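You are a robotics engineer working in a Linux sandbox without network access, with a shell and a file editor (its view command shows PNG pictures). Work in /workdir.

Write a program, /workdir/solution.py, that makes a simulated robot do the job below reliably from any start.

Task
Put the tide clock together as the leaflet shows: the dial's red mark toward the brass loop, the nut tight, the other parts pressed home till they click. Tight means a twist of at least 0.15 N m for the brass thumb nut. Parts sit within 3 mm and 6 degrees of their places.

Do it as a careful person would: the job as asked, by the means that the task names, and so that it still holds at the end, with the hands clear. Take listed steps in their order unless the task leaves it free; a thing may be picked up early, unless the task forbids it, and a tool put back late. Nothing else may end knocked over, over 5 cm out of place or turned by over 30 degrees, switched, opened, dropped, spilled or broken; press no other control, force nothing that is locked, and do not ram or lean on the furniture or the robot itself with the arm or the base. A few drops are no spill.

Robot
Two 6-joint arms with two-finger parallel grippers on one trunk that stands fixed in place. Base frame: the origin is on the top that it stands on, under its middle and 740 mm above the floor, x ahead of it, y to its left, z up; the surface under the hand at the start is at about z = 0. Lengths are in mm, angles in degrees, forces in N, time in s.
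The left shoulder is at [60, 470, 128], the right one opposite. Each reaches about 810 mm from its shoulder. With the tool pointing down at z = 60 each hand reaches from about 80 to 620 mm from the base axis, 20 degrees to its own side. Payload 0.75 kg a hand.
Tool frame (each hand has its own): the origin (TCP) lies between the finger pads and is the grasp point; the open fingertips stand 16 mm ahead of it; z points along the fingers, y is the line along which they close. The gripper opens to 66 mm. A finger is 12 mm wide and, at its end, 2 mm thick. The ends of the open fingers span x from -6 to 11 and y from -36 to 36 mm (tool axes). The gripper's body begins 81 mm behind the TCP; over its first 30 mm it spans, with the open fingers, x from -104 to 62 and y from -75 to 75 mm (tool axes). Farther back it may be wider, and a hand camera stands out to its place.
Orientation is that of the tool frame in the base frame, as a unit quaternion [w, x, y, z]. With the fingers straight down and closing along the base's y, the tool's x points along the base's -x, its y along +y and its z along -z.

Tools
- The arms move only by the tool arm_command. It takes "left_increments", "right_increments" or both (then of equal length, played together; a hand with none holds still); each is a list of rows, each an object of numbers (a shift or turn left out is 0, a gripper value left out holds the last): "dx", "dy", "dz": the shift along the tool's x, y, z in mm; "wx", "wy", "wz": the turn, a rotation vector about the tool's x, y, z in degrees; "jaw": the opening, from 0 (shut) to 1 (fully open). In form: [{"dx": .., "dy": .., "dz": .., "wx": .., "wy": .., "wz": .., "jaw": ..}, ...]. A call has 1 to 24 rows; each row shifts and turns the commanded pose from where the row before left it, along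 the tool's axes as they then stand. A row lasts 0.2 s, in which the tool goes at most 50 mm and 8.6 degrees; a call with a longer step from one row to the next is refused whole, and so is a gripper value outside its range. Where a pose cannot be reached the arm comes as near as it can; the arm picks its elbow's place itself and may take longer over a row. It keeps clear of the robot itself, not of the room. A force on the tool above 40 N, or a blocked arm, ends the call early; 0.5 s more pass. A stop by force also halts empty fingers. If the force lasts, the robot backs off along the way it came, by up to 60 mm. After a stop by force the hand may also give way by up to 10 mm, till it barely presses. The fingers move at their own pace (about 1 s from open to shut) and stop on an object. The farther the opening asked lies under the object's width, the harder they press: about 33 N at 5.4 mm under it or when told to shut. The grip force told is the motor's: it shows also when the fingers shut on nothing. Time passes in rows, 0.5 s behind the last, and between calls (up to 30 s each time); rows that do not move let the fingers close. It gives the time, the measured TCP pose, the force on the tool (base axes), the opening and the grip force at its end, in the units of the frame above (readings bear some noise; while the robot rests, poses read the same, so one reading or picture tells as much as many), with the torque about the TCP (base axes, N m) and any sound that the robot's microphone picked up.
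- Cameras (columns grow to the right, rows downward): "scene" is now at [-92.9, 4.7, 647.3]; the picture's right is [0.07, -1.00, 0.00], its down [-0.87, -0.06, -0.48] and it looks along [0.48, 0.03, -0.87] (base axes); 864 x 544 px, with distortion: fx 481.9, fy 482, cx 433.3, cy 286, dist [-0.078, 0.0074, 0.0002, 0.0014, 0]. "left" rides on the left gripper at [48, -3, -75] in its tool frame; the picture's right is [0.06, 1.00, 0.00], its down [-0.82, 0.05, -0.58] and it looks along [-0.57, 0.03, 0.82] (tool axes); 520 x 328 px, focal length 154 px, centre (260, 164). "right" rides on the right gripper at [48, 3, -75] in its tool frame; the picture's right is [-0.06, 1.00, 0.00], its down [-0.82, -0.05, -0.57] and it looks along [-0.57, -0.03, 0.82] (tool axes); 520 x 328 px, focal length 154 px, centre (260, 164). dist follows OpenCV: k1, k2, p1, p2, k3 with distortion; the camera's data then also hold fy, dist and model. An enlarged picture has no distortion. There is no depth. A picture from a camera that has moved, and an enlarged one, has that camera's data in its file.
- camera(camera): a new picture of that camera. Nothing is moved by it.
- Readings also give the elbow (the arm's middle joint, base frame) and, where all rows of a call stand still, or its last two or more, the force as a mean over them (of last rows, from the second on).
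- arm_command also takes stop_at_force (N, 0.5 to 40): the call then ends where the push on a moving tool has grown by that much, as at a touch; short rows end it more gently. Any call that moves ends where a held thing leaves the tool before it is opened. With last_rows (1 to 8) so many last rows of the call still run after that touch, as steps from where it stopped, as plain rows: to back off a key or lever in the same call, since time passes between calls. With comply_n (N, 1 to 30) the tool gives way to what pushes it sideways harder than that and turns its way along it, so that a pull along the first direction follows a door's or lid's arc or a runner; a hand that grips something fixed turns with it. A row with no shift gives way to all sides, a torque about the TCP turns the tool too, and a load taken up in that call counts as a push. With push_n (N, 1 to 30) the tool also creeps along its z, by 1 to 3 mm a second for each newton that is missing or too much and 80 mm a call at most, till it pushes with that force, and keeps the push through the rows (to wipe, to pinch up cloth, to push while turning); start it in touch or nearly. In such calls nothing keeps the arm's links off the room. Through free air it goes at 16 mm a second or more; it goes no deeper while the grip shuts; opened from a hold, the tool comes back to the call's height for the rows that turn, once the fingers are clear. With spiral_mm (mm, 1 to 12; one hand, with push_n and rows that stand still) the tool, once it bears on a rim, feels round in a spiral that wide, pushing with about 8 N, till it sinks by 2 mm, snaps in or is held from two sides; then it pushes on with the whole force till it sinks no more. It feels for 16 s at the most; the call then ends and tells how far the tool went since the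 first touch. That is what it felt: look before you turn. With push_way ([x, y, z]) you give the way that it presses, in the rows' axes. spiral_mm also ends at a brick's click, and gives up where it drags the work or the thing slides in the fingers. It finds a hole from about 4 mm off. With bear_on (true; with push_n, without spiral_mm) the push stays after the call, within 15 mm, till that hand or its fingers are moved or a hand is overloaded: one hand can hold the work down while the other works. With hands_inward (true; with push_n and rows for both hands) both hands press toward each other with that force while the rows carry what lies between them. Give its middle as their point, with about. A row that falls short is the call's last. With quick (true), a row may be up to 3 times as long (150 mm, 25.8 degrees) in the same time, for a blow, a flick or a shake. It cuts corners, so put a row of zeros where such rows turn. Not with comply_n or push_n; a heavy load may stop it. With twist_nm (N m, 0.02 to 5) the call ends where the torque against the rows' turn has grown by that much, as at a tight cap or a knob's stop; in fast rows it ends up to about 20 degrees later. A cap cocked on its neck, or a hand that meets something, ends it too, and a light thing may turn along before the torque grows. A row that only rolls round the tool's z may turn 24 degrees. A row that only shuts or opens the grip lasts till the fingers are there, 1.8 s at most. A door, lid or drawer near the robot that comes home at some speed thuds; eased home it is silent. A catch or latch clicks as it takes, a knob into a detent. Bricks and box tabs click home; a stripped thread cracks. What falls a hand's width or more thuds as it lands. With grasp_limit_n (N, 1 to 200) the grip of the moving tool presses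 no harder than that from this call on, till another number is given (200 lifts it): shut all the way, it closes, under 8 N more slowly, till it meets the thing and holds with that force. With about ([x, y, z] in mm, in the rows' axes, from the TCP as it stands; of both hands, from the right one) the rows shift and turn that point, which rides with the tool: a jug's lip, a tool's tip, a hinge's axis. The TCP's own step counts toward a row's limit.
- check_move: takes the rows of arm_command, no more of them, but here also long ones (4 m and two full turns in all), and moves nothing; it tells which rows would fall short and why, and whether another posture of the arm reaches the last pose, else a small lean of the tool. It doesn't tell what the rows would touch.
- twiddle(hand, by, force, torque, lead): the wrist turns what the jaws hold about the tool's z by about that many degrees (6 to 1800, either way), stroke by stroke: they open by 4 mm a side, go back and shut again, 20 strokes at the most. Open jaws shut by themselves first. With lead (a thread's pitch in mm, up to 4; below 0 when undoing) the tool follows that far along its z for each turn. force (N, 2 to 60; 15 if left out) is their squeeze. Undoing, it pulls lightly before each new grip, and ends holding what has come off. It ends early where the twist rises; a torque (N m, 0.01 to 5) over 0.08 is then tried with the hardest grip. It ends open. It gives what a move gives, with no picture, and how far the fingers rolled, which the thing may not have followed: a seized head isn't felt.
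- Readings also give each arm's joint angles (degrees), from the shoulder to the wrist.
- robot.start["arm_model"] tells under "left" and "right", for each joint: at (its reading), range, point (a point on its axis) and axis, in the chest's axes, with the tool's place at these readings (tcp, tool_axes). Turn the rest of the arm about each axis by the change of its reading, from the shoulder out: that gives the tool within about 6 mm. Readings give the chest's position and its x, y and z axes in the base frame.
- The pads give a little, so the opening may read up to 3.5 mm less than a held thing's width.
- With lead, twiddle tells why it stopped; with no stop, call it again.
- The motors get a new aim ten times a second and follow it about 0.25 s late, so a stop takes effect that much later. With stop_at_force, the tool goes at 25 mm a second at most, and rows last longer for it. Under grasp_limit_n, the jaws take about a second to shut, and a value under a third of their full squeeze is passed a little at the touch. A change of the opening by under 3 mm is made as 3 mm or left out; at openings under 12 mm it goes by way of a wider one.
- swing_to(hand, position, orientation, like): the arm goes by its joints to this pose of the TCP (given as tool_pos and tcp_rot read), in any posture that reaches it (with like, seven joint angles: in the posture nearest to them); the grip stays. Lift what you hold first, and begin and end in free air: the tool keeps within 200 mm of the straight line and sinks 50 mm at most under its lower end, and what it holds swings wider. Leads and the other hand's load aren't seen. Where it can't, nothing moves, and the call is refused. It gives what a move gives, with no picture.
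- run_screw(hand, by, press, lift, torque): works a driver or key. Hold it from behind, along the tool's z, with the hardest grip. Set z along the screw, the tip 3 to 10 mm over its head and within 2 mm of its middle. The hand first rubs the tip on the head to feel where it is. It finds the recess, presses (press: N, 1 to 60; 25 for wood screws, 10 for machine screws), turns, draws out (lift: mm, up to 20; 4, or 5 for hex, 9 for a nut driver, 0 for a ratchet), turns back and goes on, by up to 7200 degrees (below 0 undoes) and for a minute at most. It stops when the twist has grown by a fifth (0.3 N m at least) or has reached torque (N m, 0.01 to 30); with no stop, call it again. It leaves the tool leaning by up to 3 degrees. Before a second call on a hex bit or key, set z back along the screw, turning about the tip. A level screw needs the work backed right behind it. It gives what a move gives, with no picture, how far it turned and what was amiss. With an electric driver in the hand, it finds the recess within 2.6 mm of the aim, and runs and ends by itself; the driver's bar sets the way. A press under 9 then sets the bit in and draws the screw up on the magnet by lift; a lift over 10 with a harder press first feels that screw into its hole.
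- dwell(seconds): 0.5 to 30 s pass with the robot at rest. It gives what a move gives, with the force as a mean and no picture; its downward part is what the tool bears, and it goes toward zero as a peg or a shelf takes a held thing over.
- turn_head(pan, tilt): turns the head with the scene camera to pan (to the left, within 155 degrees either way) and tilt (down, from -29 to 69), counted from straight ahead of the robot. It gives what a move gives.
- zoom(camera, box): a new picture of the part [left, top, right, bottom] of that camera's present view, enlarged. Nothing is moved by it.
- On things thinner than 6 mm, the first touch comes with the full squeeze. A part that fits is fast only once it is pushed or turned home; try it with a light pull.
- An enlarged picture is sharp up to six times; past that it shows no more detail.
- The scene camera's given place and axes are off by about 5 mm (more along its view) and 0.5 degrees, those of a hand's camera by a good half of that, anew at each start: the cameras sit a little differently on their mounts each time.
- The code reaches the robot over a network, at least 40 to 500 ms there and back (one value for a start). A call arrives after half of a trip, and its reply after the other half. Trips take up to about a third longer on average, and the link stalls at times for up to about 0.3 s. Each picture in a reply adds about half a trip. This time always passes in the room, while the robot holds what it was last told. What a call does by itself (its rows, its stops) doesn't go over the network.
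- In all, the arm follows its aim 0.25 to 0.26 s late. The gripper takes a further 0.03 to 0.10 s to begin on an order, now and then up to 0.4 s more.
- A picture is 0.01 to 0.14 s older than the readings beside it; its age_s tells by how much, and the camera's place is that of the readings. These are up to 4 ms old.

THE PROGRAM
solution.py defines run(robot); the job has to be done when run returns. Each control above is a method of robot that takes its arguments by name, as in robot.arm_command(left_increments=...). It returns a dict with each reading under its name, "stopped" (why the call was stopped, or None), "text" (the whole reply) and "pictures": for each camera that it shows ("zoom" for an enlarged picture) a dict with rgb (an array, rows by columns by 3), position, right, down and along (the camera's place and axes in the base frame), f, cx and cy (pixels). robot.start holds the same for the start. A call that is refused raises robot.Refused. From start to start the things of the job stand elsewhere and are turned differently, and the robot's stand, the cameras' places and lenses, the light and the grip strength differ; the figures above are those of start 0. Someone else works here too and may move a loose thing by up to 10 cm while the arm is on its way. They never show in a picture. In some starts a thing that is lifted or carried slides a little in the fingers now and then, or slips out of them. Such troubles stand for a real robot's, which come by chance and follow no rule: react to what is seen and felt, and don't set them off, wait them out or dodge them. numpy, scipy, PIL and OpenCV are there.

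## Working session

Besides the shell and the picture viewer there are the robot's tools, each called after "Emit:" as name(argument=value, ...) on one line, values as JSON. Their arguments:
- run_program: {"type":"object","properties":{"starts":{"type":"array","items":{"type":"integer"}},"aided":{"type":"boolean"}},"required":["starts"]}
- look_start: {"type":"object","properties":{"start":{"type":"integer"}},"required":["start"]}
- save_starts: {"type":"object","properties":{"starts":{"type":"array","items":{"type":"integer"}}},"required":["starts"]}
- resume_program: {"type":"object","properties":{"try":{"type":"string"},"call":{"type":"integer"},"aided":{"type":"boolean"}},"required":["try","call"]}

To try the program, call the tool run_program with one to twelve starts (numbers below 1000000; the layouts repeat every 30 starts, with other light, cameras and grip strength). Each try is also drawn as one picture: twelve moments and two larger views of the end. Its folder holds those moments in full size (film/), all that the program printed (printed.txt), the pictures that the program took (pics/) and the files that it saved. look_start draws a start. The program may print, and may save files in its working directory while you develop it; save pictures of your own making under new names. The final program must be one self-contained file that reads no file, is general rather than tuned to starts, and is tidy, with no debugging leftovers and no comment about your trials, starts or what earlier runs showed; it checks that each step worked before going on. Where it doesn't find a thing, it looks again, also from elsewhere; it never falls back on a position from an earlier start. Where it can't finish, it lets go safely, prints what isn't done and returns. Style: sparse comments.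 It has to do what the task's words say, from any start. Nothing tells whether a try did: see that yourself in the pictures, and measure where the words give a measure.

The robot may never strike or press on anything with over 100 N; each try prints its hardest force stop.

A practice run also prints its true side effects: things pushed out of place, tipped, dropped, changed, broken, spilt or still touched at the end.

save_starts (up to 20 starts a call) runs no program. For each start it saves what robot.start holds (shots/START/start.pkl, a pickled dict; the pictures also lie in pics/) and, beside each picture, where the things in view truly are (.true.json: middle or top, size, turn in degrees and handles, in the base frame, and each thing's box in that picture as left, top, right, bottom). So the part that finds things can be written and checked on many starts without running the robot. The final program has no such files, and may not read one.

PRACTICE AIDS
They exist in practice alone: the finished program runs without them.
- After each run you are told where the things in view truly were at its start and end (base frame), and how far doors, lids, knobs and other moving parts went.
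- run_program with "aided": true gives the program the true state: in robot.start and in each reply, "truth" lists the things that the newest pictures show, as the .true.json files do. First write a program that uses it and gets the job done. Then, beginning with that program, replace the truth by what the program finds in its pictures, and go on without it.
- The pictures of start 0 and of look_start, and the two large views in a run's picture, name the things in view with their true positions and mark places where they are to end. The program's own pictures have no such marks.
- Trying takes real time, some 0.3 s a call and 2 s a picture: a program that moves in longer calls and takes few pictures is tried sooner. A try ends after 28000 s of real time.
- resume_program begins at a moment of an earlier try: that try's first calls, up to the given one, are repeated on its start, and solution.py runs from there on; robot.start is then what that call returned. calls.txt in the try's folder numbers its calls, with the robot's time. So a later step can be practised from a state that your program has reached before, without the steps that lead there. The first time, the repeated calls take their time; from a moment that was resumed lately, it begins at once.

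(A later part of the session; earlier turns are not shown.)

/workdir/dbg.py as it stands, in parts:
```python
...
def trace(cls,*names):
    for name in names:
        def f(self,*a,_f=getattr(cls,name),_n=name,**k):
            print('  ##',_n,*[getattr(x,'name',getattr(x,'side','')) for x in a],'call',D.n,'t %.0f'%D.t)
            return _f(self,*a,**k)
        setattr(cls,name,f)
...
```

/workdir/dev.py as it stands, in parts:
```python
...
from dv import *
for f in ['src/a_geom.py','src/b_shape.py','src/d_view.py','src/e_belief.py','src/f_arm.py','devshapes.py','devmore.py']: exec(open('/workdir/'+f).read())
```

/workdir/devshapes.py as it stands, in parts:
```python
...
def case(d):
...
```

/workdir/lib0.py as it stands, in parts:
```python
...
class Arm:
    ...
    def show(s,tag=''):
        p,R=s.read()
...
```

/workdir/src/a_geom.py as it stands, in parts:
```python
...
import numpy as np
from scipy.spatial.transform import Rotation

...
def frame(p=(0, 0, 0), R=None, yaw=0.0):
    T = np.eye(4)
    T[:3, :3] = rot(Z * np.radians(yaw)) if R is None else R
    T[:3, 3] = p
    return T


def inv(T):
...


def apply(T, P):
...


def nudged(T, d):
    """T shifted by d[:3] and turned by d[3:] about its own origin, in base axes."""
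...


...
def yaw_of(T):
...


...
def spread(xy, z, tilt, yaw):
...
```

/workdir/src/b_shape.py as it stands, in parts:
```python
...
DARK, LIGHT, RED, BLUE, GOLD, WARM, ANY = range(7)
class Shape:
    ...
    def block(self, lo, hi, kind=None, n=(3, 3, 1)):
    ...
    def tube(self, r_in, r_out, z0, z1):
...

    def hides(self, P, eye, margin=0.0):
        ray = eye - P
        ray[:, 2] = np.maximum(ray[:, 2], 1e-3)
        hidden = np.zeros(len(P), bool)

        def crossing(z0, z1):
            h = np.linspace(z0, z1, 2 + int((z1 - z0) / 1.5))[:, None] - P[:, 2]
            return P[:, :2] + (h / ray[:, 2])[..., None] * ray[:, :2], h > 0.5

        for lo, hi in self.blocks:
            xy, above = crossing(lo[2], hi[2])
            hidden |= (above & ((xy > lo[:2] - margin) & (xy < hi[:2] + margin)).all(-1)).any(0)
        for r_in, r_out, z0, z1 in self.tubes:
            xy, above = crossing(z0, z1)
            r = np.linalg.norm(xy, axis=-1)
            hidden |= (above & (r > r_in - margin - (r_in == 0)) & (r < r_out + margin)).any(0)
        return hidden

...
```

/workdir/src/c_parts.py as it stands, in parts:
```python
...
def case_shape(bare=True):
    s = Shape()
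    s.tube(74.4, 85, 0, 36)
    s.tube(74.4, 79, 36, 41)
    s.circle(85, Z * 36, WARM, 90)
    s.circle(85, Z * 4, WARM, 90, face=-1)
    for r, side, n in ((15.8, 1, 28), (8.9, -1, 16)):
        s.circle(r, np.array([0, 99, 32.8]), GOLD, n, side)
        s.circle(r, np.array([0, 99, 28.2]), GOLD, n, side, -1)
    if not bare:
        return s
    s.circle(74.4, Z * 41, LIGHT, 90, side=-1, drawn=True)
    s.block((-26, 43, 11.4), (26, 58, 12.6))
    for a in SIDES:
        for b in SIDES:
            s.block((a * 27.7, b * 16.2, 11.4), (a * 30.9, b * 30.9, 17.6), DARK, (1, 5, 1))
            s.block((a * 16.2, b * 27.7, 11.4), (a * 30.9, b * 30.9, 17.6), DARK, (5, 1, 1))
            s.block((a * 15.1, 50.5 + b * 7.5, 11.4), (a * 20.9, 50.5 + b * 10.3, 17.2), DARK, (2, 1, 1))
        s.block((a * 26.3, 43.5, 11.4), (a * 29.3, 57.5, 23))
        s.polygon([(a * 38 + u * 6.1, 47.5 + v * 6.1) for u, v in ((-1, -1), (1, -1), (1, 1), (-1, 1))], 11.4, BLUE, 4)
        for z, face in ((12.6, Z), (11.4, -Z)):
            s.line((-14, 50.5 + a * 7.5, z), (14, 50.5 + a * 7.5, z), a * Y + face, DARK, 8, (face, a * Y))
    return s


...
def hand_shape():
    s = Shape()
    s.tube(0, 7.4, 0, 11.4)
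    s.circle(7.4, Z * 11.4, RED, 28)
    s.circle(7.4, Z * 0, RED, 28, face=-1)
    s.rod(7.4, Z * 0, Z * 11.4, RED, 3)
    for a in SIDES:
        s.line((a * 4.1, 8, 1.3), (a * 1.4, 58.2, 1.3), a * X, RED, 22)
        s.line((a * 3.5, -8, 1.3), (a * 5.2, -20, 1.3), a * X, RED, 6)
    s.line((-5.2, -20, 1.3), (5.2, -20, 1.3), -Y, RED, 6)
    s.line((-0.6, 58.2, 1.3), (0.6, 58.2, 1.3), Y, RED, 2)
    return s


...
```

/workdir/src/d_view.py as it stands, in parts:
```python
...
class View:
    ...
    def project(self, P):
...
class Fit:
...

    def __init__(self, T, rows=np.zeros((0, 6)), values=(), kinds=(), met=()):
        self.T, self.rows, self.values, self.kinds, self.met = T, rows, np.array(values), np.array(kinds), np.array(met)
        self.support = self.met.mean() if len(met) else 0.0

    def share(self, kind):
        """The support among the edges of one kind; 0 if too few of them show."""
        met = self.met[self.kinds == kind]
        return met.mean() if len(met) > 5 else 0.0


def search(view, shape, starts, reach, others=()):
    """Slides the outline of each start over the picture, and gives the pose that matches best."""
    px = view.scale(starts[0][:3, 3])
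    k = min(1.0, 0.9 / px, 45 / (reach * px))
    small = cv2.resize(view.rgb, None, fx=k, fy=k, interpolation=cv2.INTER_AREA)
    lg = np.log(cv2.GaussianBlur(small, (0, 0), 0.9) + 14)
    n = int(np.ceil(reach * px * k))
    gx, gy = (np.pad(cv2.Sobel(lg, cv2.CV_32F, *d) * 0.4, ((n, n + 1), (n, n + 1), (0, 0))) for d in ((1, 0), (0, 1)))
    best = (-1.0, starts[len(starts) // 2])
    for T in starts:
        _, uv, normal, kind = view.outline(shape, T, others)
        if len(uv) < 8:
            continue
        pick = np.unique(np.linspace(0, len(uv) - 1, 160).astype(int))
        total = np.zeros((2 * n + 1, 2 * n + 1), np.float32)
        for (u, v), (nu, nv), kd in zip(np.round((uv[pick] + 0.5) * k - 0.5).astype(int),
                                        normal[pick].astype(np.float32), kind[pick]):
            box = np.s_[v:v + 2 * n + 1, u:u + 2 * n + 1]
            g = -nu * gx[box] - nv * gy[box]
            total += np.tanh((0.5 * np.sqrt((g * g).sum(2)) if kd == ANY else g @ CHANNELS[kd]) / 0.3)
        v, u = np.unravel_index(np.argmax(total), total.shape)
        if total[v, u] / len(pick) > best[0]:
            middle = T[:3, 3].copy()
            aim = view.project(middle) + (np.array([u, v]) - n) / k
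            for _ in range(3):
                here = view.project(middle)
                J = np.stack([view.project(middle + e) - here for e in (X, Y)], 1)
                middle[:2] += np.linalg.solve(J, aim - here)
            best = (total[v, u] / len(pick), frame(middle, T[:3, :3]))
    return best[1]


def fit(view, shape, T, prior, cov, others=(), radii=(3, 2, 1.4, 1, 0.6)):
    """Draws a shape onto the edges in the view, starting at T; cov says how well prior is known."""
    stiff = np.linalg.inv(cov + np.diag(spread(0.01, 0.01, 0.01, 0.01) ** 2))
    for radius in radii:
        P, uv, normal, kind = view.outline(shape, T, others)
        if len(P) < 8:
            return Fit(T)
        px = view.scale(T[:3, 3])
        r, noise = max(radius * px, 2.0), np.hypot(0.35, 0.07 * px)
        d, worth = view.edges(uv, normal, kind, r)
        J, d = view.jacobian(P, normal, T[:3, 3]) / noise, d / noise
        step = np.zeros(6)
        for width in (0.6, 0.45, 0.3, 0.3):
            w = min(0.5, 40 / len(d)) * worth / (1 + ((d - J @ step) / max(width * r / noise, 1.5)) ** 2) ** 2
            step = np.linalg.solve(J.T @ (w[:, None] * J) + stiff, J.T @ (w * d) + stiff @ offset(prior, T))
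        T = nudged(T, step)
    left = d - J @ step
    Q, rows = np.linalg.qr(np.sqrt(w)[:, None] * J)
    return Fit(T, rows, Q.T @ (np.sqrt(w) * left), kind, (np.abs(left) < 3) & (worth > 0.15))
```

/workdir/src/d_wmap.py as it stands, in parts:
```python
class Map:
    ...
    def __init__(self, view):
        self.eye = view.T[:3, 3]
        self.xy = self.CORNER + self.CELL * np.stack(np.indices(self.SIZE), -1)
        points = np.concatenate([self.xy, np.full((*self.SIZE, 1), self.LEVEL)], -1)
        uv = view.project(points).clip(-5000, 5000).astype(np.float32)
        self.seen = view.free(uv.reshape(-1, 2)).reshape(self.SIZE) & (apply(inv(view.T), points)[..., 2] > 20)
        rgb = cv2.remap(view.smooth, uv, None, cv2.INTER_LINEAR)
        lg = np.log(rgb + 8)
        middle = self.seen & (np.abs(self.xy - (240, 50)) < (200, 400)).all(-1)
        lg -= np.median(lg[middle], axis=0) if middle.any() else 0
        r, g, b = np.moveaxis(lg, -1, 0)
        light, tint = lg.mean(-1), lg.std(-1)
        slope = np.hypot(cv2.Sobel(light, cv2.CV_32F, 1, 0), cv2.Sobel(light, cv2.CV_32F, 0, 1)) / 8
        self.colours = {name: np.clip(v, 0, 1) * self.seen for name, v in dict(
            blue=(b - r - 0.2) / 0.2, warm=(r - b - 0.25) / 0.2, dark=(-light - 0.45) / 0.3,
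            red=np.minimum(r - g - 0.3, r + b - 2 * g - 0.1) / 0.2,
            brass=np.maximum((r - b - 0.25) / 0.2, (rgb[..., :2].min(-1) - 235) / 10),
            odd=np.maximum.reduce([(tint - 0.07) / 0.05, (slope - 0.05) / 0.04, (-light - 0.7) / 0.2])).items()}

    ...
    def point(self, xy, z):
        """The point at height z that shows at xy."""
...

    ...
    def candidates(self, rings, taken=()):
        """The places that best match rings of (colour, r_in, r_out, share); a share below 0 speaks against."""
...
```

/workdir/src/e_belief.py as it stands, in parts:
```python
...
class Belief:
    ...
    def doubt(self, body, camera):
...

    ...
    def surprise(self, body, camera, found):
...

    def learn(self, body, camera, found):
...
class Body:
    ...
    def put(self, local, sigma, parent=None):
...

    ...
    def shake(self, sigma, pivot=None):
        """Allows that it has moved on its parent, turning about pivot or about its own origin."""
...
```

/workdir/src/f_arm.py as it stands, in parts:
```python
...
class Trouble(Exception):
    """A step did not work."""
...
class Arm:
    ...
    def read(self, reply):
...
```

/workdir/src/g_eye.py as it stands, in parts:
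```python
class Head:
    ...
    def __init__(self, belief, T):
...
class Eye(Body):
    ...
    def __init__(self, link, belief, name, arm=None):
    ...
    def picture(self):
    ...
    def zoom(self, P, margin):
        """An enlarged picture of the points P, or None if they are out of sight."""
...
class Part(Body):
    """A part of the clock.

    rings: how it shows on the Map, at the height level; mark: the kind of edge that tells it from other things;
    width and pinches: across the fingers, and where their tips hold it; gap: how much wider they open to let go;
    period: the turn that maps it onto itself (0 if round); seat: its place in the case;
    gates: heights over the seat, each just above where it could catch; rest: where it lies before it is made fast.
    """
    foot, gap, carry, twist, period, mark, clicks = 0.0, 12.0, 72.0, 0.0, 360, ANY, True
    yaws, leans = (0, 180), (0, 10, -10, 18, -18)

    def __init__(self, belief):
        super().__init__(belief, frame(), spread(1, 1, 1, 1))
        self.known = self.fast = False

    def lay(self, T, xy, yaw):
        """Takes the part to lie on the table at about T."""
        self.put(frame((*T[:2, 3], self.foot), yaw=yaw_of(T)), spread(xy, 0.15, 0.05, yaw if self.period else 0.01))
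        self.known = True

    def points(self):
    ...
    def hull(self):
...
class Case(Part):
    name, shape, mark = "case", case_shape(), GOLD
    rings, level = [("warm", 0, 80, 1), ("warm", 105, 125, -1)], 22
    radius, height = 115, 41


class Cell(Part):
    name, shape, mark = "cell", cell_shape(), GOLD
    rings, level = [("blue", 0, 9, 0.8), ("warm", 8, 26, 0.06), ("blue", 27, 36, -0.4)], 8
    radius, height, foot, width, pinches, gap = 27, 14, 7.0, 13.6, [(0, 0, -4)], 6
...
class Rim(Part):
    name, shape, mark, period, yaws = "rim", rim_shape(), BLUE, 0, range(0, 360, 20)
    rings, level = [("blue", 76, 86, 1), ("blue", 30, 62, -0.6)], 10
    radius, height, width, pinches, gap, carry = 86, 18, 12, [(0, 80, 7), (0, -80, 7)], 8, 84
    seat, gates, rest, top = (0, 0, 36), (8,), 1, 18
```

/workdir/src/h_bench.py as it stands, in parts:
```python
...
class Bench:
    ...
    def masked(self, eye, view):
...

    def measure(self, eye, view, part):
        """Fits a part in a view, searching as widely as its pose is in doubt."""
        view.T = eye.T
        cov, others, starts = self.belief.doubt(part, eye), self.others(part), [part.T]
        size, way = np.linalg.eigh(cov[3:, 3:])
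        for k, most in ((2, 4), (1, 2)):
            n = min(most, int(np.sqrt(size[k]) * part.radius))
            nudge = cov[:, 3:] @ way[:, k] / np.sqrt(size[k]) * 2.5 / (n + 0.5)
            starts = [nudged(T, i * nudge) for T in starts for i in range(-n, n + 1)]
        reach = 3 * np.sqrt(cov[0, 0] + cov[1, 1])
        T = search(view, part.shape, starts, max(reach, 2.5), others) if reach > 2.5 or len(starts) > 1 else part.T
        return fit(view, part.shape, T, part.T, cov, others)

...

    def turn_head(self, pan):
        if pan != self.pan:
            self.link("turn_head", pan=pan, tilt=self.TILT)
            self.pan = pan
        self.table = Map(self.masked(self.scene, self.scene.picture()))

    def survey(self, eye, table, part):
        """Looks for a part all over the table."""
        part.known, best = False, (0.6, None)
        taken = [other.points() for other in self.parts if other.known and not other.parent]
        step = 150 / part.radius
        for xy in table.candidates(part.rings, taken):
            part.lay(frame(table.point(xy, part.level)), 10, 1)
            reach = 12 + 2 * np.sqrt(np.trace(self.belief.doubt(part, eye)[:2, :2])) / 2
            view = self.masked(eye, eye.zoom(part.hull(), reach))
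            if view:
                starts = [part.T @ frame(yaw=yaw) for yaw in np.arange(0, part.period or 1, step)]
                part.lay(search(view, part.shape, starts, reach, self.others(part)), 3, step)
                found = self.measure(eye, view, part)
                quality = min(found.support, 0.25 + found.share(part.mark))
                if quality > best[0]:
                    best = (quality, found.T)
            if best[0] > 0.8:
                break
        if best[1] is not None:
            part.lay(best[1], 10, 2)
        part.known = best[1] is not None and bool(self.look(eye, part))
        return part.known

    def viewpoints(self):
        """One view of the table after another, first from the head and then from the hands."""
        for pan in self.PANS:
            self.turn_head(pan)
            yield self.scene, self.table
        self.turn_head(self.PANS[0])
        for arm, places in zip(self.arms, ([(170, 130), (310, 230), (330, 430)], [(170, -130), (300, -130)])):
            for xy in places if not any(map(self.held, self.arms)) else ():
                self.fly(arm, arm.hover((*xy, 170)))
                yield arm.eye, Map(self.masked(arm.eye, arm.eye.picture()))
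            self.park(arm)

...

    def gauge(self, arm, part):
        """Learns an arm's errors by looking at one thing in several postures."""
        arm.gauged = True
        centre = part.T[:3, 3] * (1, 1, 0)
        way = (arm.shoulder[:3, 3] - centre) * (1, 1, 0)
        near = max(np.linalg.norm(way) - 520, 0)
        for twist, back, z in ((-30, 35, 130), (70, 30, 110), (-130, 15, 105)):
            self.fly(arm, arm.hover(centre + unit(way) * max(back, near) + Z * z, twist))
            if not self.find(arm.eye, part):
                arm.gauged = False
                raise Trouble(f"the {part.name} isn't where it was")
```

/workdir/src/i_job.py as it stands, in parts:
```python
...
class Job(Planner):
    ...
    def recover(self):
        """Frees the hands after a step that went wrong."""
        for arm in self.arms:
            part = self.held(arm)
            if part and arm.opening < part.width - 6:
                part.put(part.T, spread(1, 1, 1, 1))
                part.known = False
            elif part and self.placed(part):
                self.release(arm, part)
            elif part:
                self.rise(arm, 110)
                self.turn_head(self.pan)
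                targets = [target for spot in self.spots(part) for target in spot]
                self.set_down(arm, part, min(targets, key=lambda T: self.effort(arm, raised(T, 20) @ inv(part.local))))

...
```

```bash
cd /workdir && for s in 3 10; do awk '/## insert right hand/{f=1} f' runs/028_start$s/printed.txt | cut -c1-150 | awk '/===== rim/{exit} {print}' | grep -v -E "## (release|locate|approach)"; done
```

```text
  ## insert right hand call 376 t 481
    look 122 right case sup 0.98 mark 0.00 n 48 chi 2 [-1.2 0.0 0.6 | 0.1 0.1 0.2] at [270.1  74.3   0.6] -100.7  TRUE [272.  77.   0.] -101.0 0
    look 123 right dial sup 0.91 mark 0.80 n 122 chi 3 [-0.2 0.1 0.1 | -0.0 -0.2 -0.3] at [272.1  74.1  29.1] -100.7  TRUE [273.  77.  29.] -101.0 0
    look 124 right hand sup 0.72 mark 0.72 n 76 chi 6 [-0.5 -0.0 -0.8 | 0.5 0.3 -0.1] at [272.1  71.4  66. ] -100.6  TRUE [273.  74.  67.] -100.0 2
    held [-0.6 -0.1 0.7 | 0.5 -0.2 0.1] w 13.6
    look 125 right case sup 0.94 mark 0.00 n 49 chi 2 [-0.3 0.0 -0.1 | 0.0 0.1 -0.1] at [270.9  74.3  -0.2] -100.8  TRUE [272.  77.   0.] -101.0 0
    look 126 right dial sup 0.94 mark 0.90 n 120 chi 1 [-0.0 0.0 -0.0 | 0.0 -0.1 0.1] at [272.   74.1  29. ] -100.7  TRUE [273.  77.  29.] -101.0 0
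    look 127 right hand sup 0.72 mark 0.72 n 74 chi 2 [-0.2 0.0 -0.5 | 0.3 -0.1 0.0] at [272.8  76.2  64.4] -100.9  TRUE [274.  79.  66.] -101.0 2
    held [-0.3 -0.1 0.4 | 0.3 0.1 0.1] w 13.6
      step 386 r [-0.4 0.8 2.0 | -0.3 0.1 -0.0] z 62.3 F [-1.7 -5.  -0.2]
      step 387 r [-0.3 2.6 2.0 | -0.2 0.1 0.0] z 62.3 F [ 0.2 -0.2  1. ]
      step 388 r [-0.2 0.7 0.8 | -0.9 0.2 0.2] z 61.0 F [1.1 3.3 0.6]
      step 389 r [-0.7 2.9 5.3 | -0.3 0.4 0.0] z 65.6 F [0.5 2.  2.4]
      step 390 r [-0.1 0.7 -1.7 | -0.9 0.3 -0.1] z 58.5 F [2.5 6.8 0.6]
      step 391 r [-0.5 -0.8 -2.2 | -1.1 0.3 -0.1] z 58.1 F [ 1.8  7.5 -0.3]
      step 392 r [-1.0 -1.7 -2.2 | -1.4 0.4 -0.2] z 58.1 F [ 0.  -0.8 -1.7]
      step 393 r [0.3 1.4 0.4 | -0.1 -0.0 0.1] z 60.7 F [3.2 9.4 0.3]
      step 394 r [-1.0 -1.4 1.1 | -0.6 0.4 -0.3] z 61.3 F [ 0.6  0.6 -0.8]
      step 395 r [0.3 0.7 2.0 | -0.2 -0.1 -0.0] z 62.2 F [-0.6 -4.5 -0.9]
      step 396 r [-0.4 1.1 0.0 | -0.1 0.1 0.1] z 60.3 F [0.8 4.2 0.4]
      step 397 r [-0.7 -0.6 -2.0 | -0.5 0.3 0.1] z 58.2 F [2.  5.8 0.9]
      step 398 r [0.1 1.5 1.0 | 0.1 0.1 0.1] z 61.3 F [1.9 8.4 0.1]
      step 399 r [-0.5 -0.2 0.1 | -0.3 0.3 -0.0] z 60.3 F [0.9 2.7 1.3]
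      step 400 r [-1.0 -0.5 -0.1 | -0.5 0.4 -0.2] z 57.7 F [-1.2 -5.1  0.2]
      step 401 r [-0.7 -0.4 0.1 | -0.7 0.4 -0.1] z 55.3 F [-2.4 -6.7 -1. ]
      step 402 r [-0.1 1.4 2.1 | -0.2 0.3 0.1] z 54.9 F [-2.6 -3.8  0.8]
      step 403 r [-0.1 1.3 2.5 | -0.3 0.1 0.1] z 54.9 F [-0.1  2.7  4.9]
      step 404 r [-0.2 0.1 0.0 | -0.8 0.2 0.1] z 52.4 F [0.2 2.1 0.3]
      step 405 r [-0.5 -0.4 -0.2 | -1.0 0.3 -0.0] z 49.8 F [-2.6 -6.5  0. ]
      step 406 r [-0.2 0.0 1.5 | -1.0 0.2 -0.0] z 49.8 F [-2.9 -7.1  1.1]
      step 407 r [-0.3 0.0 1.5 | -1.0 0.3 -0.0] z 49.8 F [-2.3 -6.4  0.9]
      step 408 r [-0.3 0.0 1.5 | -1.0 0.3 -0.0] z 49.8 F [-2.5 -5.5  0.4]
      step 409 r [-0.3 0.1 1.5 | -1.0 0.3 -0.0] z 49.8 F [-3.3 -8.3  1.5]
      step 410 r [-0.3 0.3 1.4 | -1.1 0.3 -0.1] z 49.7 F [-3.1 -5.8  2.8]
      step 411 r [-0.2 0.3 1.3 | -1.0 0.3 -0.0] z 49.6 F [-1.8  0.   6.3]
      step 412 r [-0.1 0.3 1.2 | -1.0 0.2 -0.0] z 49.5 F [-1.6  1.3  5.3]
      step 413 r [-0.1 0.1 0.5 | 0.2 0.0 0.1] z 70.2 F [-0.7  1.6 10.3] load 5
      step 414 r [-0.1 -0.0 0.4 | 0.3 0.0 0.0] z 69.9 F [-0.6  1.7 13.7] load 10
    >> 415 arm_command heard: snap
      step 415 r [-0.8 -0.3 0.2 | 0.4 0.0 0.1] z 69.4 F [ 0.2  0.6 16.5] load 14
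  ## withdraw right hand call 417 t 536
    look 128 right case sup 0.95 mark 0.92 n 86 chi 1 [0.4 0.7 0.1 | 0.0 0.1 0.2] at [271.4  75.    0.1] -100.5  TRUE [272.  77.   0.] -101.0 0
    look 129 right hand sup 0.68 mark 0.68 n 98 chi 2 [-0.3 -0.3 -0.6 | 0.6 0.6 -0.6] at [270.8  75.   47.9] -101.1  TRUE [272.  78.  51.] -101.0 0
    look 130 scene case sup 0.96 mark 1.00 n 126 chi 3 [0.0 -0.5 -0.0 | -0.0 -0.0 -0.2] at [271.4  74.4  -0.1] -100.8  TRUE [272.  77.   0.] -101.0 0
  DONE hand miss [ 1.   -2.3   0.75 -0.45] call 427 t 549 real 513
  ## insert right hand call 423 t 470
    look 115 right case sup 0.71 mark 0.00 n 70 chi 1 [-0.2 0.2 1.0 | 0.1 -0.0 -0.0] at [395.7  27.3   1.1] -95.3  TRUE [397.  28.   0.] -7.0 0
    look 116 right dial sup 0.73 mark 0.07 n 117 chi 2 [-0.0 0.1 -0.0 | -0.0 -0.0 -2.9] at [396.2  27.4  28.9] -98.5  TRUE [398.  28.  29.] -7.0 0
    look 117 right hand sup 0.88 mark 0.88 n 77 chi 28 [0.0 -0.5 -0.6 | -1.4 0.8 -1.8] at [395.9  26.7  69. ] -97.3  TRUE [397.  28.  68.] -98.0 1
    held [-0.3 0.4 0.5 | -1.6 -1.2 1.3] w 13.7
    look 118 right case sup 0.73 mark 0.00 n 67 chi 0 [0.1 -0.1 0.0 | -0.0 -0.0 0.0] at [396.   27.1   0.1] -96.8  TRUE [397.  28.   0.] -7.0 0
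    look 119 right dial sup 0.72 mark 0.03 n 118 chi 1 [-0.1 0.1 0.0 | 0.0 -0.0 -0.1] at [396.3  27.3  29. ] -98.6  TRUE [398.  28.  29.] -7.0 0
    look 120 right hand sup 0.79 mark 0.79 n 77 chi 3 [0.1 -0.0 -0.0 | -0.2 -0.2 -0.6] at [394.9  28.1  62.4] -97.2  TRUE [396.  28.  62.] -97.0 1
    held [0.1 0.0 0.1 | -0.4 0.1 0.5] w 13.7
      step 433 r [-1.3 -0.6 0.8 | -0.8 -0.0 0.3] z 61.2 F [-3.2 -5.5 -0.7]
      step 434 r [-0.4 0.7 2.2 | -0.4 0.1 -0.1] z 62.6 F [-2.3 -5.5 -0.5]
      step 435 r [1.0 0.5 0.7 | -0.4 0.2 -0.1] z 61.0 F [-3.7 -4.9 -0.7]
      step 436 r [0.9 1.7 3.5 | -0.3 0.2 0.0] z 63.8 F [-2.4 -3.5 -0.4]
      step 437 r [0.1 0.7 -1.0 | -0.8 0.5 -0.1] z 59.3 F [-1.2 -1.8 -0.2]
      step 438 r [-0.2 0.4 -1.1 | -0.8 0.6 -0.1] z 59.3 F [ 1.4  3.  -1. ]
      step 439 r [0.6 1.1 0.9 | -0.8 0.6 0.1] z 57.7 F [-2.2 -3.3  0.1]
      step 440 r [-0.0 0.6 1.7 | -0.9 0.8 -0.2] z 56.9 F [-0.8 -2.5  0. ]
      step 441 r [0.4 0.5 2.3 | -1.1 0.5 -0.1] z 56.7 F [-1.  -0.9  2.9]
      step 442 r [0.4 0.5 2.4 | -1.2 0.5 -0.0] z 56.6 F [-3.5 -3.6  2.6]
      step 443 r [-0.1 0.2 2.2 | -1.3 0.8 -0.1] z 56.3 F [-2.1 -3.7  2.4]
      step 444 r [0.1 0.4 2.7 | -0.5 0.4 -0.4] z 56.4 F [-0.2  1.6  3.9]
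      step 445 r [0.3 0.6 2.5 | -0.7 0.1 0.1] z 56.5 F [-4.4 -7.1  4.2]
      step 447 r [-0.1 -0.1 -2.1 | -0.1 -0.0 -0.0] z 56.9 F [-0.7 -1.9 -1.3]
    look 121 right case sup 0.78 mark 0.00 n 63 chi 0 [0.1 0.2 -0.0 | 0.0 -0.0 0.0] at [396.   27.4   0. ] -96.9  TRUE [398.  28.   0.] -7.0 0
    look 122 right dial sup 0.72 mark 0.07 n 114 chi 1 [-0.0 0.1 -0.0 | 0.0 -0.0 -0.0] at [396.3  27.5  29. ] -98.6  TRUE [398.  28.  29.] -7.0 0
    look 123 right hand sup 0.94 mark 0.94 n 77 chi 3 [-0.1 0.2 -0.3 | 0.4 0.1 -0.2] at [396.4  27.9  56.6] -97.1  TRUE [398.  28.  57.] -97.0 0
    held [-0.2 -0.2 0.2 | 0.3 0.0 0.4] w 13.7
      step 450 r [0.6 0.9 -1.7 | -0.1 0.1 -0.1] z 57.2 F [ 1.7  3.6 -0.1]
      step 451 r [-0.1 -0.1 -1.9 | -0.4 0.2 0.1] z 57.0 F [1.7 3.7 0.3]
      step 452 r [-0.9 0.4 -2.0 | -0.2 0.5 0.1] z 57.0 F [ 1.3  2.4 -1.3]
      step 453 r [0.1 1.0 -1.3 | -0.1 0.4 0.1] z 57.6 F [ 1.1  4.1 -0.8]
      step 454 r [-0.2 0.1 -1.3 | -0.3 0.3 -0.0] z 57.6 F [ 0.9  1.2 -1.6]
      step 455 r [-0.1 0.1 -0.8 | -0.3 0.3 -0.0] z 58.1 F [ 0.7  1.5 -1.3]
      step 456 r [0.2 -0.1 2.7 | -0.3 0.3 -0.0] z 58.3 F [-2.6 -4.3  0.4]
      step 457 r [0.4 0.7 2.5 | -0.2 0.2 0.1] z 58.3 F [ 0.  -1.7  1.5]
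      step 458 r [0.1 -0.0 0.8 | -0.3 0.4 -0.0] z 56.6 F [-1.2 -2.6 -0.1]
      step 459 r [0.2 0.4 1.6 | -0.3 0.2 0.1] z 55.7 F [ 0.  -0.7  1.7]
      step 460 r [-0.2 -0.4 -1.4 | -0.8 0.5 0.0] z 51.8 F [-2.1 -4.1  0.5]
      step 461 r [0.3 0.1 2.4 | -0.7 0.4 0.0] z 51.7 F [-3.2 -5.   3.3]
      step 462 r [0.5 0.4 2.4 | -0.6 0.4 0.0] z 51.6 F [-2.  -4.3  5. ]
      step 463 r [0.5 0.4 2.5 | -0.6 0.4 0.0] z 51.6 F [-0.5  0.3  7.2]
      step 464 r [0.0 -0.0 0.5 | 0.0 -0.1 0.0] z 71.6 F [0.1 0.2 9.6] load 5
      step 465 r [-0.1 0.1 0.6 | 0.1 -0.1 0.1] z 71.5 F [-1.8 -2.1 14.7] load 10
    >> 466 arm_command heard: snap
      step 466 r [-0.6 -0.2 -0.2 | 0.1 0.1 0.0] z 70.6 F [-0.9 -2.1 17.3] load 14
  ## withdraw right hand call 468 t 522
    look 124 right case sup 0.70 mark 0.00 n 96 chi 1 [0.0 0.2 -0.2 | -0.0 0.0 -0.0] at [396.   27.5  -0.2] -96.9  TRUE [398.  28.   0.] -7.0 0
    look 125 right hand sup 0.82 mark 0.82 n 98 chi 0 [-0.1 -0.4 0.0 | -0.3 -0.1 0.1] at [396.2  27.4  50.5] -96.9  TRUE [398.  28.  51.] -97.0 0
    look 126 scene case sup 0.68 mark 0.00 n 124 chi 1 [0.2 0.2 0.0 | 0.0 -0.0 0.0] at [396.2  27.6   0.1] -96.9  TRUE [398.  28.   0.] -7.0 0
  DONE hand miss [ 0.3   0.17  0.86 -0.01] call 478 t 535 real 523
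```

```bash
cd /workdir && ls runs/028_start10/pics | head -8; ls runs/028_start10/pics | wc -l; du -sh runs runs/028_start10; df -h . | tail -1; head -8 runs/028_start10/calls.txt; cat runs/028_start10/pics/$(ls runs/028_start10/pics | sed -n 12p) | head -c 600; grep -c "" runs/028_start10/calls.txt; grep -E "^      roll|TRUE" runs/028_start3/printed.txt | awk '/roll/{f=1} f' | cut -c1-160 | grep -E "roll|nut" | head -60
```

```text
000_left.json
000_left.png
000_right.json
000_right.png
000_scene.json
000_scene.png
004_zoom.json
004_zoom.png
404
1.1G	runs
/dev/vda        252G  2.7G   79G   4% /
1 3.0 s arm_command
2 5.8 s arm_command
3 5.8 s zoom
4 6.0 s zoom
5 7.2 s turn_head
6 7.2 s camera
7 7.4 s zoom
8 9.6 s zoom
�PNG

IHDR` lߝ+IDATx^<�W��ٕ���p�p��h���R@$d�����n��4^��c��;��К=c�)]
��D���*��2�����>y2��{��Ļ޵V��?��f��/\��z���`�)������N�o�I�wzr���;9�?=�vz���~��u+��}�}�'}||p�2����?}��_>y���T+�'�\�;<X=����v��s/U�}}}ޡ�������NLL����������楋W�ggy�����=����9n��l�lo��j�Z}|lbppയ錄�V�vN��?����߿�{{��244�-�Oy@�����4xؾ�j�{��t��}�j�:77��������!޽�7��NO�z�=^r���2,Dכ���Xw����,���T��n���N��
��hwY�^� �d�:����.���p���'�|r:P�O��K�6'�fcw{k}}��ש�C~�����\<irj�����k�w��b_��m5��C�C|���2195559:>699344||tX������>�4��[���:X����650
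      roll 228 0 twist -124 tq 0.011 F [-2.   2.9  3.9] z 64.9 w 26.8
      roll 231 -46 twist -170 tq -0.020 F [-0.5  0.   0.5] z 65.0 w 38.8
      roll 232 4 twist -167 tq 0.029 F [ 0.6 -1.   0.5] z 65.1 w 38.8
    look 81 left nut sup 0.78 mark 0.78 n 104 chi 5 [-0.2 -0.4 -0.4 | -0.1 -0.0 0.0] at [280.3  65.5  49.1] -79.2  TRUE [280.  69.  48.] -2.0 0
      roll 240 328 twist 159 tq 0.036 F [ 1.1 -1.4  3.5] z 58.5 w 26.0
      roll 243 -329 twist -169 tq -0.072 F [-0.3 -1.   0.9] z 58.0 w 39.0
      roll 244 4 twist -166 tq 0.008 F [ 1.  -2.1  0.9] z 58.0 w 39.0
    look 84 left nut sup 0.85 mark 0.85 n 104 chi 6 [0.0 -0.5 -0.2 | -0.1 -0.1 0.0] at [280.2  66.   47.8] -79.1  TRUE [280.  69.  47.] 32.0 0
      roll 250 327 twist 159 tq 0.067 F [-0.9 -0.2  3.4] z 57.6 w 26.1
      roll 253 -329 twist -169 tq -0.040 F [ 0.4 -0.2  0.7] z 57.6 w 39.0
      roll 254 4 twist -167 tq 0.019 F [-0.3 -0.9  0. ] z 57.7 w 39.0
    look 87 left nut sup 0.85 mark 0.85 n 104 chi 5 [-0.1 -0.2 -0.2 | -0.2 -0.1 0.0] at [278.6  67.4  46.5] -80.8  TRUE [278.  71.  46.] 65.0 0
      roll 258 326 twist 160 tq 0.037 F [-0.4 -0.3 -0.1] z 57.2 w 26.3
      roll 261 -330 twist -170 tq -0.040 F [ 0.1 -2.   0. ] z 57.2 w 39.3
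      roll 262 4 twist -166 tq 0.039 F [ 1.1 -1.8 -0.2] z 57.2 w 39.3
    look 90 left nut sup 0.78 mark 0.78 n 103 chi 2 [-0.2 -0.4 0.1 | -0.0 -0.0 0.0] at [277.5  67.2  45.5] -82.0  TRUE [277.  71.  45.] 96.0 0
      roll 266 326 twist 159 tq 0.078 F [ 0.1  0.2 -1.1] z 57.0 w 26.4
      roll 269 -330 twist -170 tq -0.011 F [ 0.5 -0.3 -0.2] z 56.2 w 39.4
      roll 270 4 twist -167 tq 0.030 F [-0.2  0.3 -0.3] z 56.2 w 39.4
    look 93 left nut sup 0.79 mark 0.79 n 97 chi 4 [-0.1 -0.3 -0.2 | -0.1 -0.1 0.0] at [276.5  68.5  44.2] -83.2  TRUE [276.  72.  44.] 128.0 0
      roll 274 326 twist 160 tq 0.078 F [ 0.1 -0.5  0.8] z 56.4 w 26.5
      roll 277 -330 twist -169 tq 0.009 F [ 0.2 -1.1 -0.8] z 56.4 w 38.6
      roll 278 4 twist -167 tq 0.039 F [ 1.2 -2.8 -0.3] z 56.3 w 38.6
    look 97 left nut sup 0.84 mark 0.84 n 97 chi 6 [-0.2 -0.3 -0.1 | -0.2 -0.1 0.0] at [275.2  68.2  43. ] -90.1  TRUE [275.  72.  43.] 160.0 0
      roll 288 327 twist 159 tq 0.059 F [ 1.1 -0.4  0. ] z 54.6 w 26.7
      roll 291 -329 twist -169 tq -0.050 F [-0.1  0.2 -0.6] z 54.2 w 38.7
      roll 292 4 twist -166 tq 0.030 F [ 0.6  0.6 -0.6] z 54.4 w 38.7
      roll 293 4 twist -163 tq 0.049 F [ 1.9 -2.4  0.9] z 54.3 w 38.7
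      roll 294 4 twist -159 tq 0.050 F [-0.2 -0.8 -1. ] z 54.3 w 38.7
    look 101 left nut sup 0.74 mark 0.74 n 95 chi 4 [-0.2 -0.2 0.0 | -0.1 -0.1 0.0] at [274.4  70.6  42. ] -98.2  TRUE [274.  74.  42.] -167.0 0
      roll 299 136 twist -22 tq 0.049 F [-1.1  0.2  1.1] z 54.1 w 26.5
    look 103 left nut sup 0.61 mark 0.61 n 84 chi 16 [0.2 -0.5 -1.9 | 0.1 -0.0 0.0] at [273.8  72.3  39.6] -99.9  TRUE [273.  76.  41.] 58.0 0
    look 107 left nut sup 0.55 mark 0.55 n 96 chi 12 [-0.3 0.5 1.1 | -0.1 -0.1 -0.1] at [273.4  73.1  41. ] -100.1  TRUE [273.  76.  41.] 58.0 0
      roll 316 -8 twist -170 tq -0.020 F [0.  0.5 0.9] z 56.5 w 39.0
      roll 317 4 twist -166 tq -0.001 F [-1.2  0.4  0.2] z 56.2 w 39.0
      roll 318 4 twist -162 tq 0.049 F [ 0.3 -0.7  1.2] z 55.7 w 39.0
      roll 319 4 twist -159 tq 0.081 F [-1.1  2.1  0. ] z 55.6 w 39.0
    look 110 left nut sup 0.69 mark 0.69 n 96 chi 3 [-0.1 0.1 0.4 | -0.0 -0.0 -0.0] at [273.3  72.8  41. ] -100.1  TRUE [273.  76.  41.] 58.0 0
      roll 332 10 twist -150 tq 0.079 F [-0.2  1.2  3.5] z 52.6 w 26.4
      roll 333 10 twist -140 tq 0.058 F [-0.4  0.9  4.6] z 52.7 w 26.4
      roll 334 10 twist -130 tq 0.089 F [0.2 0.8 3.6] z 52.6 w 26.4
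      roll 335 10 twist -120 tq 0.081 F [ 0.4 -1.   1.8] z 52.5 w 26.4
      roll 336 10 twist -110 tq 0.049 F [ 0.6 -0.5  1.8] z 52.5 w 26.4
      roll 337 10 twist -100 tq 0.069 F [ 0.4 -0.1  1.6] z 52.4 w 26.4
      roll 338 10 twist -90 tq 0.048 F [-0.5 -0.5  1.9] z 52.4 w 26.4
      roll 339 10 twist -80 tq 0.097 F [ 1.5 -2.   2.8] z 52.4 w 26.4
      roll 340 10 twist -70 tq 0.187 F [ 0.9 -1.   4.6] z 52.3 w 26.4
      roll 341 4 twist -66 tq 0.257 F [ 0.3 -2.1  3.4] z 52.3 w 26.4
      roll 342 4 twist -62 tq 0.329 F [ 0.2 -1.8  3.9] z 52.3 w 26.4
    look 112 left nut sup 0.64 mark 0.64 n 85 chi 30 [0.9 -0.1 -2.6 | -0.0 0.1 -0.0] at [273.8  73.8  38.4] -100.8  TRUE [272.  77.  41.] -40.0 0
```

```bash
cd /workdir && cp -r src old/src_v2 && python3 - <<'E'
def sub(p, a, b, n=1):
    s=open(p).read()
    assert s.count(a)>=1, (p,a)
    assert n!=1 or s.count(a)==1, (p,a,s.count(a))
    open(p,'w').write(s.replace(a,b))

sub('src/a_geom.py','from scipy.spatial.transform','from scipy.optimize import linprog\nfrom scipy.spatial.transform')

sub('src/b_shape.py','''    def hides(self, P, eye, margin=0.0):''','''    def top(self, P):
        """The height of the solids over each point, or -inf."""
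        xy, r = P[:, :2], np.hypot(P[:, 0], P[:, 1])
        return np.max([np.where(((xy > lo[:2]) & (xy < hi[:2])).all(1), hi[2], -np.inf) for lo, hi in self.blocks]
                      + [np.where((r >= r_in) & (r < r_out), z1, -np.inf) for r_in, r_out, _, z1 in self.tubes], axis=0)

    def hides(self, P, eye, margin=0.0):''')
sub('src/c_parts.py','''    s.tube(74.4, 85, 0, 36)
''','''    s.tube(0, 74.4, 10.4, 11.4)
    s.tube(74.4, 85, 0, 36)
''')
sub('src/c_parts.py','''    s.tube(0, 7.4, 0, 11.4)
''','''    s.tube(0, 7.4, 0, 11.4)
    s.block((-3, -20, 0), (3, 58, 1.3))
''')

p='src/d_view.py'
sub(p,'''    def __init__(self, T, rows=np.zeros((0, 6)), values=(), kinds=(), met=()):
        self.T, self.rows, self.values, self.kinds, self.met = T, rows, np.array(values), np.array(kinds), np.array(met)
        self.support = self.met.mean() if len(met) else 0.0

    def share(self, kind):
        """The support among the edges of one kind; 0 if too few of them show."""
        met = self.met[self.kinds == kind]
        return met.mean() if len(met) > 5 else 0.0


def search(view, shape, starts, reach, others=()):
    """Slides the outline of each start over the picture, and gives the pose that matches best."""''','''    def __init__(self, T, rows=np.zeros((0, 6)), values=(), kinds=(), misses=()):
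        self.T, self.rows, self.values, self.kinds = T, rows, np.array(values), np.array(kinds)
        self.met = np.abs(misses) < 3
        self.support = self.met.mean() if len(misses) else 0.0
        self.merit = np.sum(1 / (1 + np.square(misses) / 4) - 0.3)

    def share(self, kind, unseen=0.0):
        """The support among the edges of one kind, or unseen if too few of them show."""
        met = self.met[self.kinds == kind]
        return met.mean() if len(met) > 5 else unseen


def search(view, shape, starts, reach, others=()):
    """Slides the outline of each start over the picture to where it matches; gives the poses, the best first."""''')
sub(p,'''    best = (-1.0, starts[len(starts) // 2])
''','''    matches = [(-np.inf, starts[len(starts) // 2])]
''')
sub(p,'''        if total[v, u] / len(pick) > best[0]:
            middle = T[:3, 3].copy()
            aim = view.project(middle) + (np.array([u, v]) - n) / k
            for _ in range(3):
                here = view.project(middle)
                J = np.stack([view.project(middle + e) - here for e in (X, Y)], 1)
                middle[:2] += np.linalg.solve(J, aim - here)
            best = (total[v, u] / len(pick), frame(middle, T[:3, :3]))
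    return best[1]
''','''        middle = T[:3, 3].copy()
        aim = view.project(middle) + (np.array([u, v]) - n) / k
        for _ in range(3):
            here = view.project(middle)
            J = np.stack([view.project(middle + e) - here for e in (X, Y)], 1)
            middle[:2] += np.linalg.lstsq(J, aim - here, rcond=None)[0]
        matches.append(((total[v, u] / len(pick) - 0.15) * len(uv), frame(middle, T[:3, :3])))
    return [T for _, T in sorted(matches, key=lambda match: -match[0])]
''')
sub(p,'''kind, (np.abs(left) < 3) & (worth > 0.15))''','''kind, np.where(worth > 0.15, left, np.inf))''')

p='src/g_eye.py'
sub(p,'''    foot, gap, carry, twist, period, mark, clicks = 0.0, 12.0, 72.0, 0.0, 360, ANY, True
    yaws, leans = (0, 180), (0, 10, -10, 18, -18)
''','''    foot, gap, carry, twist, period, mark, clicks = 0.0, 12.0, 72.0, 0.0, 360, ANY, True
    yaws, leans, droop, wobble = (0, 180), (0, 10, -10, 18, -18), 0.0, (0.5, 1.0, 0.4)
''')
sub(p,'''        self.known = self.fast = False

    def lay(self, T, xy, yaw):
        """Takes the part to lie on the table at about T."""
        self.put(frame((*T[:2, 3], self.foot), yaw=yaw_of(T)), spread(xy, 0.15, 0.05, yaw if self.period else 0.01))
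        self.known = True
''','''        self.known = self.fast = False
        grid = np.mgrid[-90:91:3, -90:91:3, :1].reshape(3, -1).T
        self.sole = grid[np.isfinite(self.shape.top(grid))]
''')
sub(p,'''    seat, gates, rest, top = (0, 0, 36), (8,), 1, 18''','''    seat, gates, rest, top = (0, 0, 36), (8,), 1, 18
    droop, wobble = 3.7, (1.2, 1.0, 1.5)''')
sub(p,'''    radius, height = 115, 41
''','''    radius, height = 115, 41

    def close(self):
        """From now on the dial hides what is inside."""
        self.shape, self.rings, self.level = case_shape(bare=False), [("edge", 76, 86, 1), ("blue", 20, 66, 0.3)], 38
''')
sub(p,'''    gates: heights over the seat, each just above where it could catch; rest: where it lies before it is made fast.
''','''    gates: heights over the seat, each just above where it could catch; rest: where it lies before it is made fast;
    droop and wobble: how it hangs in the fingers, and how much that varies about the tool's axes.
''')
sub('src/d_wmap.py','''            odd=np.maximum.reduce(''','''            edge=np.maximum(b - r - 0.2, r - b - 0.25) / 0.2,
            odd=np.maximum.reduce(''')

p='src/h_bench.py'
s=open(p).read()
a=s.index('    def measure(self'); b=s.index('    def turn_head(self')
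s=s[:a]+'''    def ground(self, P, part):
        """The height of what lies under the points P, apart from part."""
        return np.max([np.zeros(len(P))] + [shape.top(apply(inv(T), P)) + T[2, 3] for shape, T in self.others(part)], axis=0)

    def resting(self, part, xy, yaw):
        """The pose in which a part would lie at xy, on the table or on other parts."""
        T = frame((*xy, part.foot), yaw=yaw)
        P = apply(T, part.sole)
        heights = self.ground(P, part)
        if part is self.case or not heights.any():
            return T
        plane = np.c_[P[:, :2] - xy, np.ones(len(P))]
        a, b, c = linprog((0, 0, 1), -plane, -heights, bounds=[(-0.4, 0.4), (-0.4, 0.4), (None, None)]).x
        return nudged(T, np.r_[0, 0, c, np.arctan(b), -np.arctan(a), 0])

    def lay(self, part, T, xy, yaw):
        """Takes a part to lie at about T; if that is not on the table, it rides on the case."""
        yaw, part.known = yaw if part.period else 0.01, True
        if T[2, 3] < part.foot + 1.5:
            part.put(frame((*T[:2, 3], part.foot), yaw=yaw_of(T)), spread(xy, 0.15, 0.05, yaw))
        else:
            part.put(inv(self.case.T) @ T, spread(xy, 3, 5, yaw), self.case)

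    def measure(self, eye, view, part):
        """Fits a part in a view, searching as widely as its pose is in doubt."""
        view.T = eye.T
        cov, others, starts = self.belief.doubt(part, eye), self.others(part), [part.T]
        size, way = np.linalg.eigh(cov[3:, 3:])
        slide = cov[0, 0] + cov[1, 1]
        for k in (2, 1):
            sigma = np.sqrt(size[k])
            span = min(2.5 * sigma, np.pi)
            n = min(int(span * part.radius / 2.5), 70 // len(starts), 70 if sigma > 0.3 else 4)
            nudge = cov[:, 3:] @ way[:, k] / size[k]
            starts = [nudged(T, i * nudge * span / (n + 0.5)) for T in starts for i in range(-n, n + 1)]
            slide -= (n > 0) * size[k] * nudge[:2] @ nudge[:2]
        reach = max(3 * np.sqrt(max(slide, 0)), 2.5)
        tries = search(view, part.shape, [part.T], reach, others)[:1] if reach > 2.5 else [part.T]
        if len(starts) > 1:
            tries += search(view, part.shape, starts, reach, others)[:3]
        fits = [fit(view, part.shape, T, part.T, cov, others) for T in tries]
        return max(fits, key=lambda found: found.merit - 0.3 * self.belief.surprise(part, eye, found))

    def match(self, eye, view, part):
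        """Learns a part's pose from a view; gives the fit, or None if the part isn't there."""
        found = self.measure(eye, view, part)
        turned = self.belief.doubt(part, eye)[5, 5] > 0.3 and part.period
        if (found.support < 0.5 or len(found.met) < 20 or found.share(part.mark, unseen=not turned) < 0.25
                or self.belief.surprise(part, eye, found) > 40):
            return None
        self.belief.learn(part, eye, found)
        return found

    def look(self, eye, part, *also):
        """Looks at a part, and at others in the same picture."""
        margin = 6 + 2 * np.sqrt(np.trace(self.belief.doubt(part, eye)[:3, :3]))
        view = self.masked(eye, eye.zoom(part.hull(), margin))
        found = view and self.match(eye, view, part)
        for other in also if found else ():
            self.match(eye, view, other)
        return found

    def find(self, eye, part, *also):
        """Like look, but allows that the part has been pushed a little, or that the case has turned."""
        before, body = self.belief.P.copy(), self.case if part.fast else part
        shakes = [np.zeros(6), spread(5, 3, 4, 6) if body.parent else spread(6, 0, 0, 6)]
        for sigma in shakes + [spread(0, 0, 0, 100)] * (body is self.case):
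            body.shake(sigma)
            found = self.look(eye, part, *also)
            if found:
                return found
        self.belief.P = before
        return None

'''+s[b:]
a=s.index('    def survey(self'); b=s.index('    def viewpoints(self')
s=s[:a]+'''    def places(self, table, part):
        """Where the colours of a view suggest a part."""
        taken = [other.points() for other in self.parts if other.known and not other.parent]
        for xy in table.candidates(part.rings, taken):
            ray = ((z, table.point(xy, part.level + z)[:2]) for z in range(40, -1, -4))
            yield next(at for z, at in ray if self.resting(part, at, 0)[2, 3] > z + part.foot - 2)

    def inspect(self, eye, part, xy):
        """Searches round xy for a part; gives how well it matches, and its pose."""
        step = 150 / part.radius
        self.lay(part, self.resting(part, xy, 0), 10, 1)
        reach = 12 + np.sqrt(np.trace(self.belief.doubt(part, eye)[:2, :2]))
        view = self.masked(eye, eye.zoom(part.hull(), reach))
        if not view:
            return 0.0, None
        starts = [self.resting(part, xy, yaw) for yaw in np.arange(0, part.period or 1, step)]
        T = search(view, part.shape, starts, reach, self.others(part))[0]
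        self.lay(part, T, 3, step)
        found = self.measure(eye, view, part)
        return min(found.support, 0.25 + found.share(part.mark), len(found.met) / 40), found.T

    def survey(self, eye, table, part):
        """Looks for a part all over the table, and for a small one also in the case."""
        part.known, best = False, (0.6, None)
        grid = [self.case.T[:2, 3] + xy for xy in product(range(-60, 61, 30), repeat=2) if np.hypot(*xy) < 70]
        for places in (list(self.places(table, part)), grid * (part.radius < 60 and part.handled)):
            for xy in places if best[1] is None else ():
                best = max(best, self.inspect(eye, part, xy), key=lambda match: match[0])
                if best[0] > 0.8:
                    break
        if best[1] is not None:
            flat = self.resting(part, best[1][:2, 3], yaw_of(best[1]))
            self.lay(part, flat if flat[2, 3] < part.foot + 1.5 else best[1], 10, 2)
        part.known = best[1] is not None and bool(self.look(eye, part))
        return part.known

'''+s[b:]
s=s.replace('''    def gauge(self, arm, part):
        """Learns an arm's errors by looking at one thing in several postures."""
        arm.gauged = True
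        centre''','''    def gauge(self, arm):
        """Learns an arm's errors by looking at one thing in several postures."""
        part = self.rim if arm is self.right and self.rim.known and not self.rim.parent else self.case
        centre''').replace('''                arm.gauged = False
                raise Trouble(f"the {part.name} isn't where it was")
''','''                part.known = False
                raise Trouble(f"the {part.name} isn't where it was")
        arm.gauged = True
''')
open(p,'w').write(s)
sub('src/g_eye.py','self.known = self.fast = False','self.known = self.handled = self.fast = False')
E
```

```text
(no output)
```

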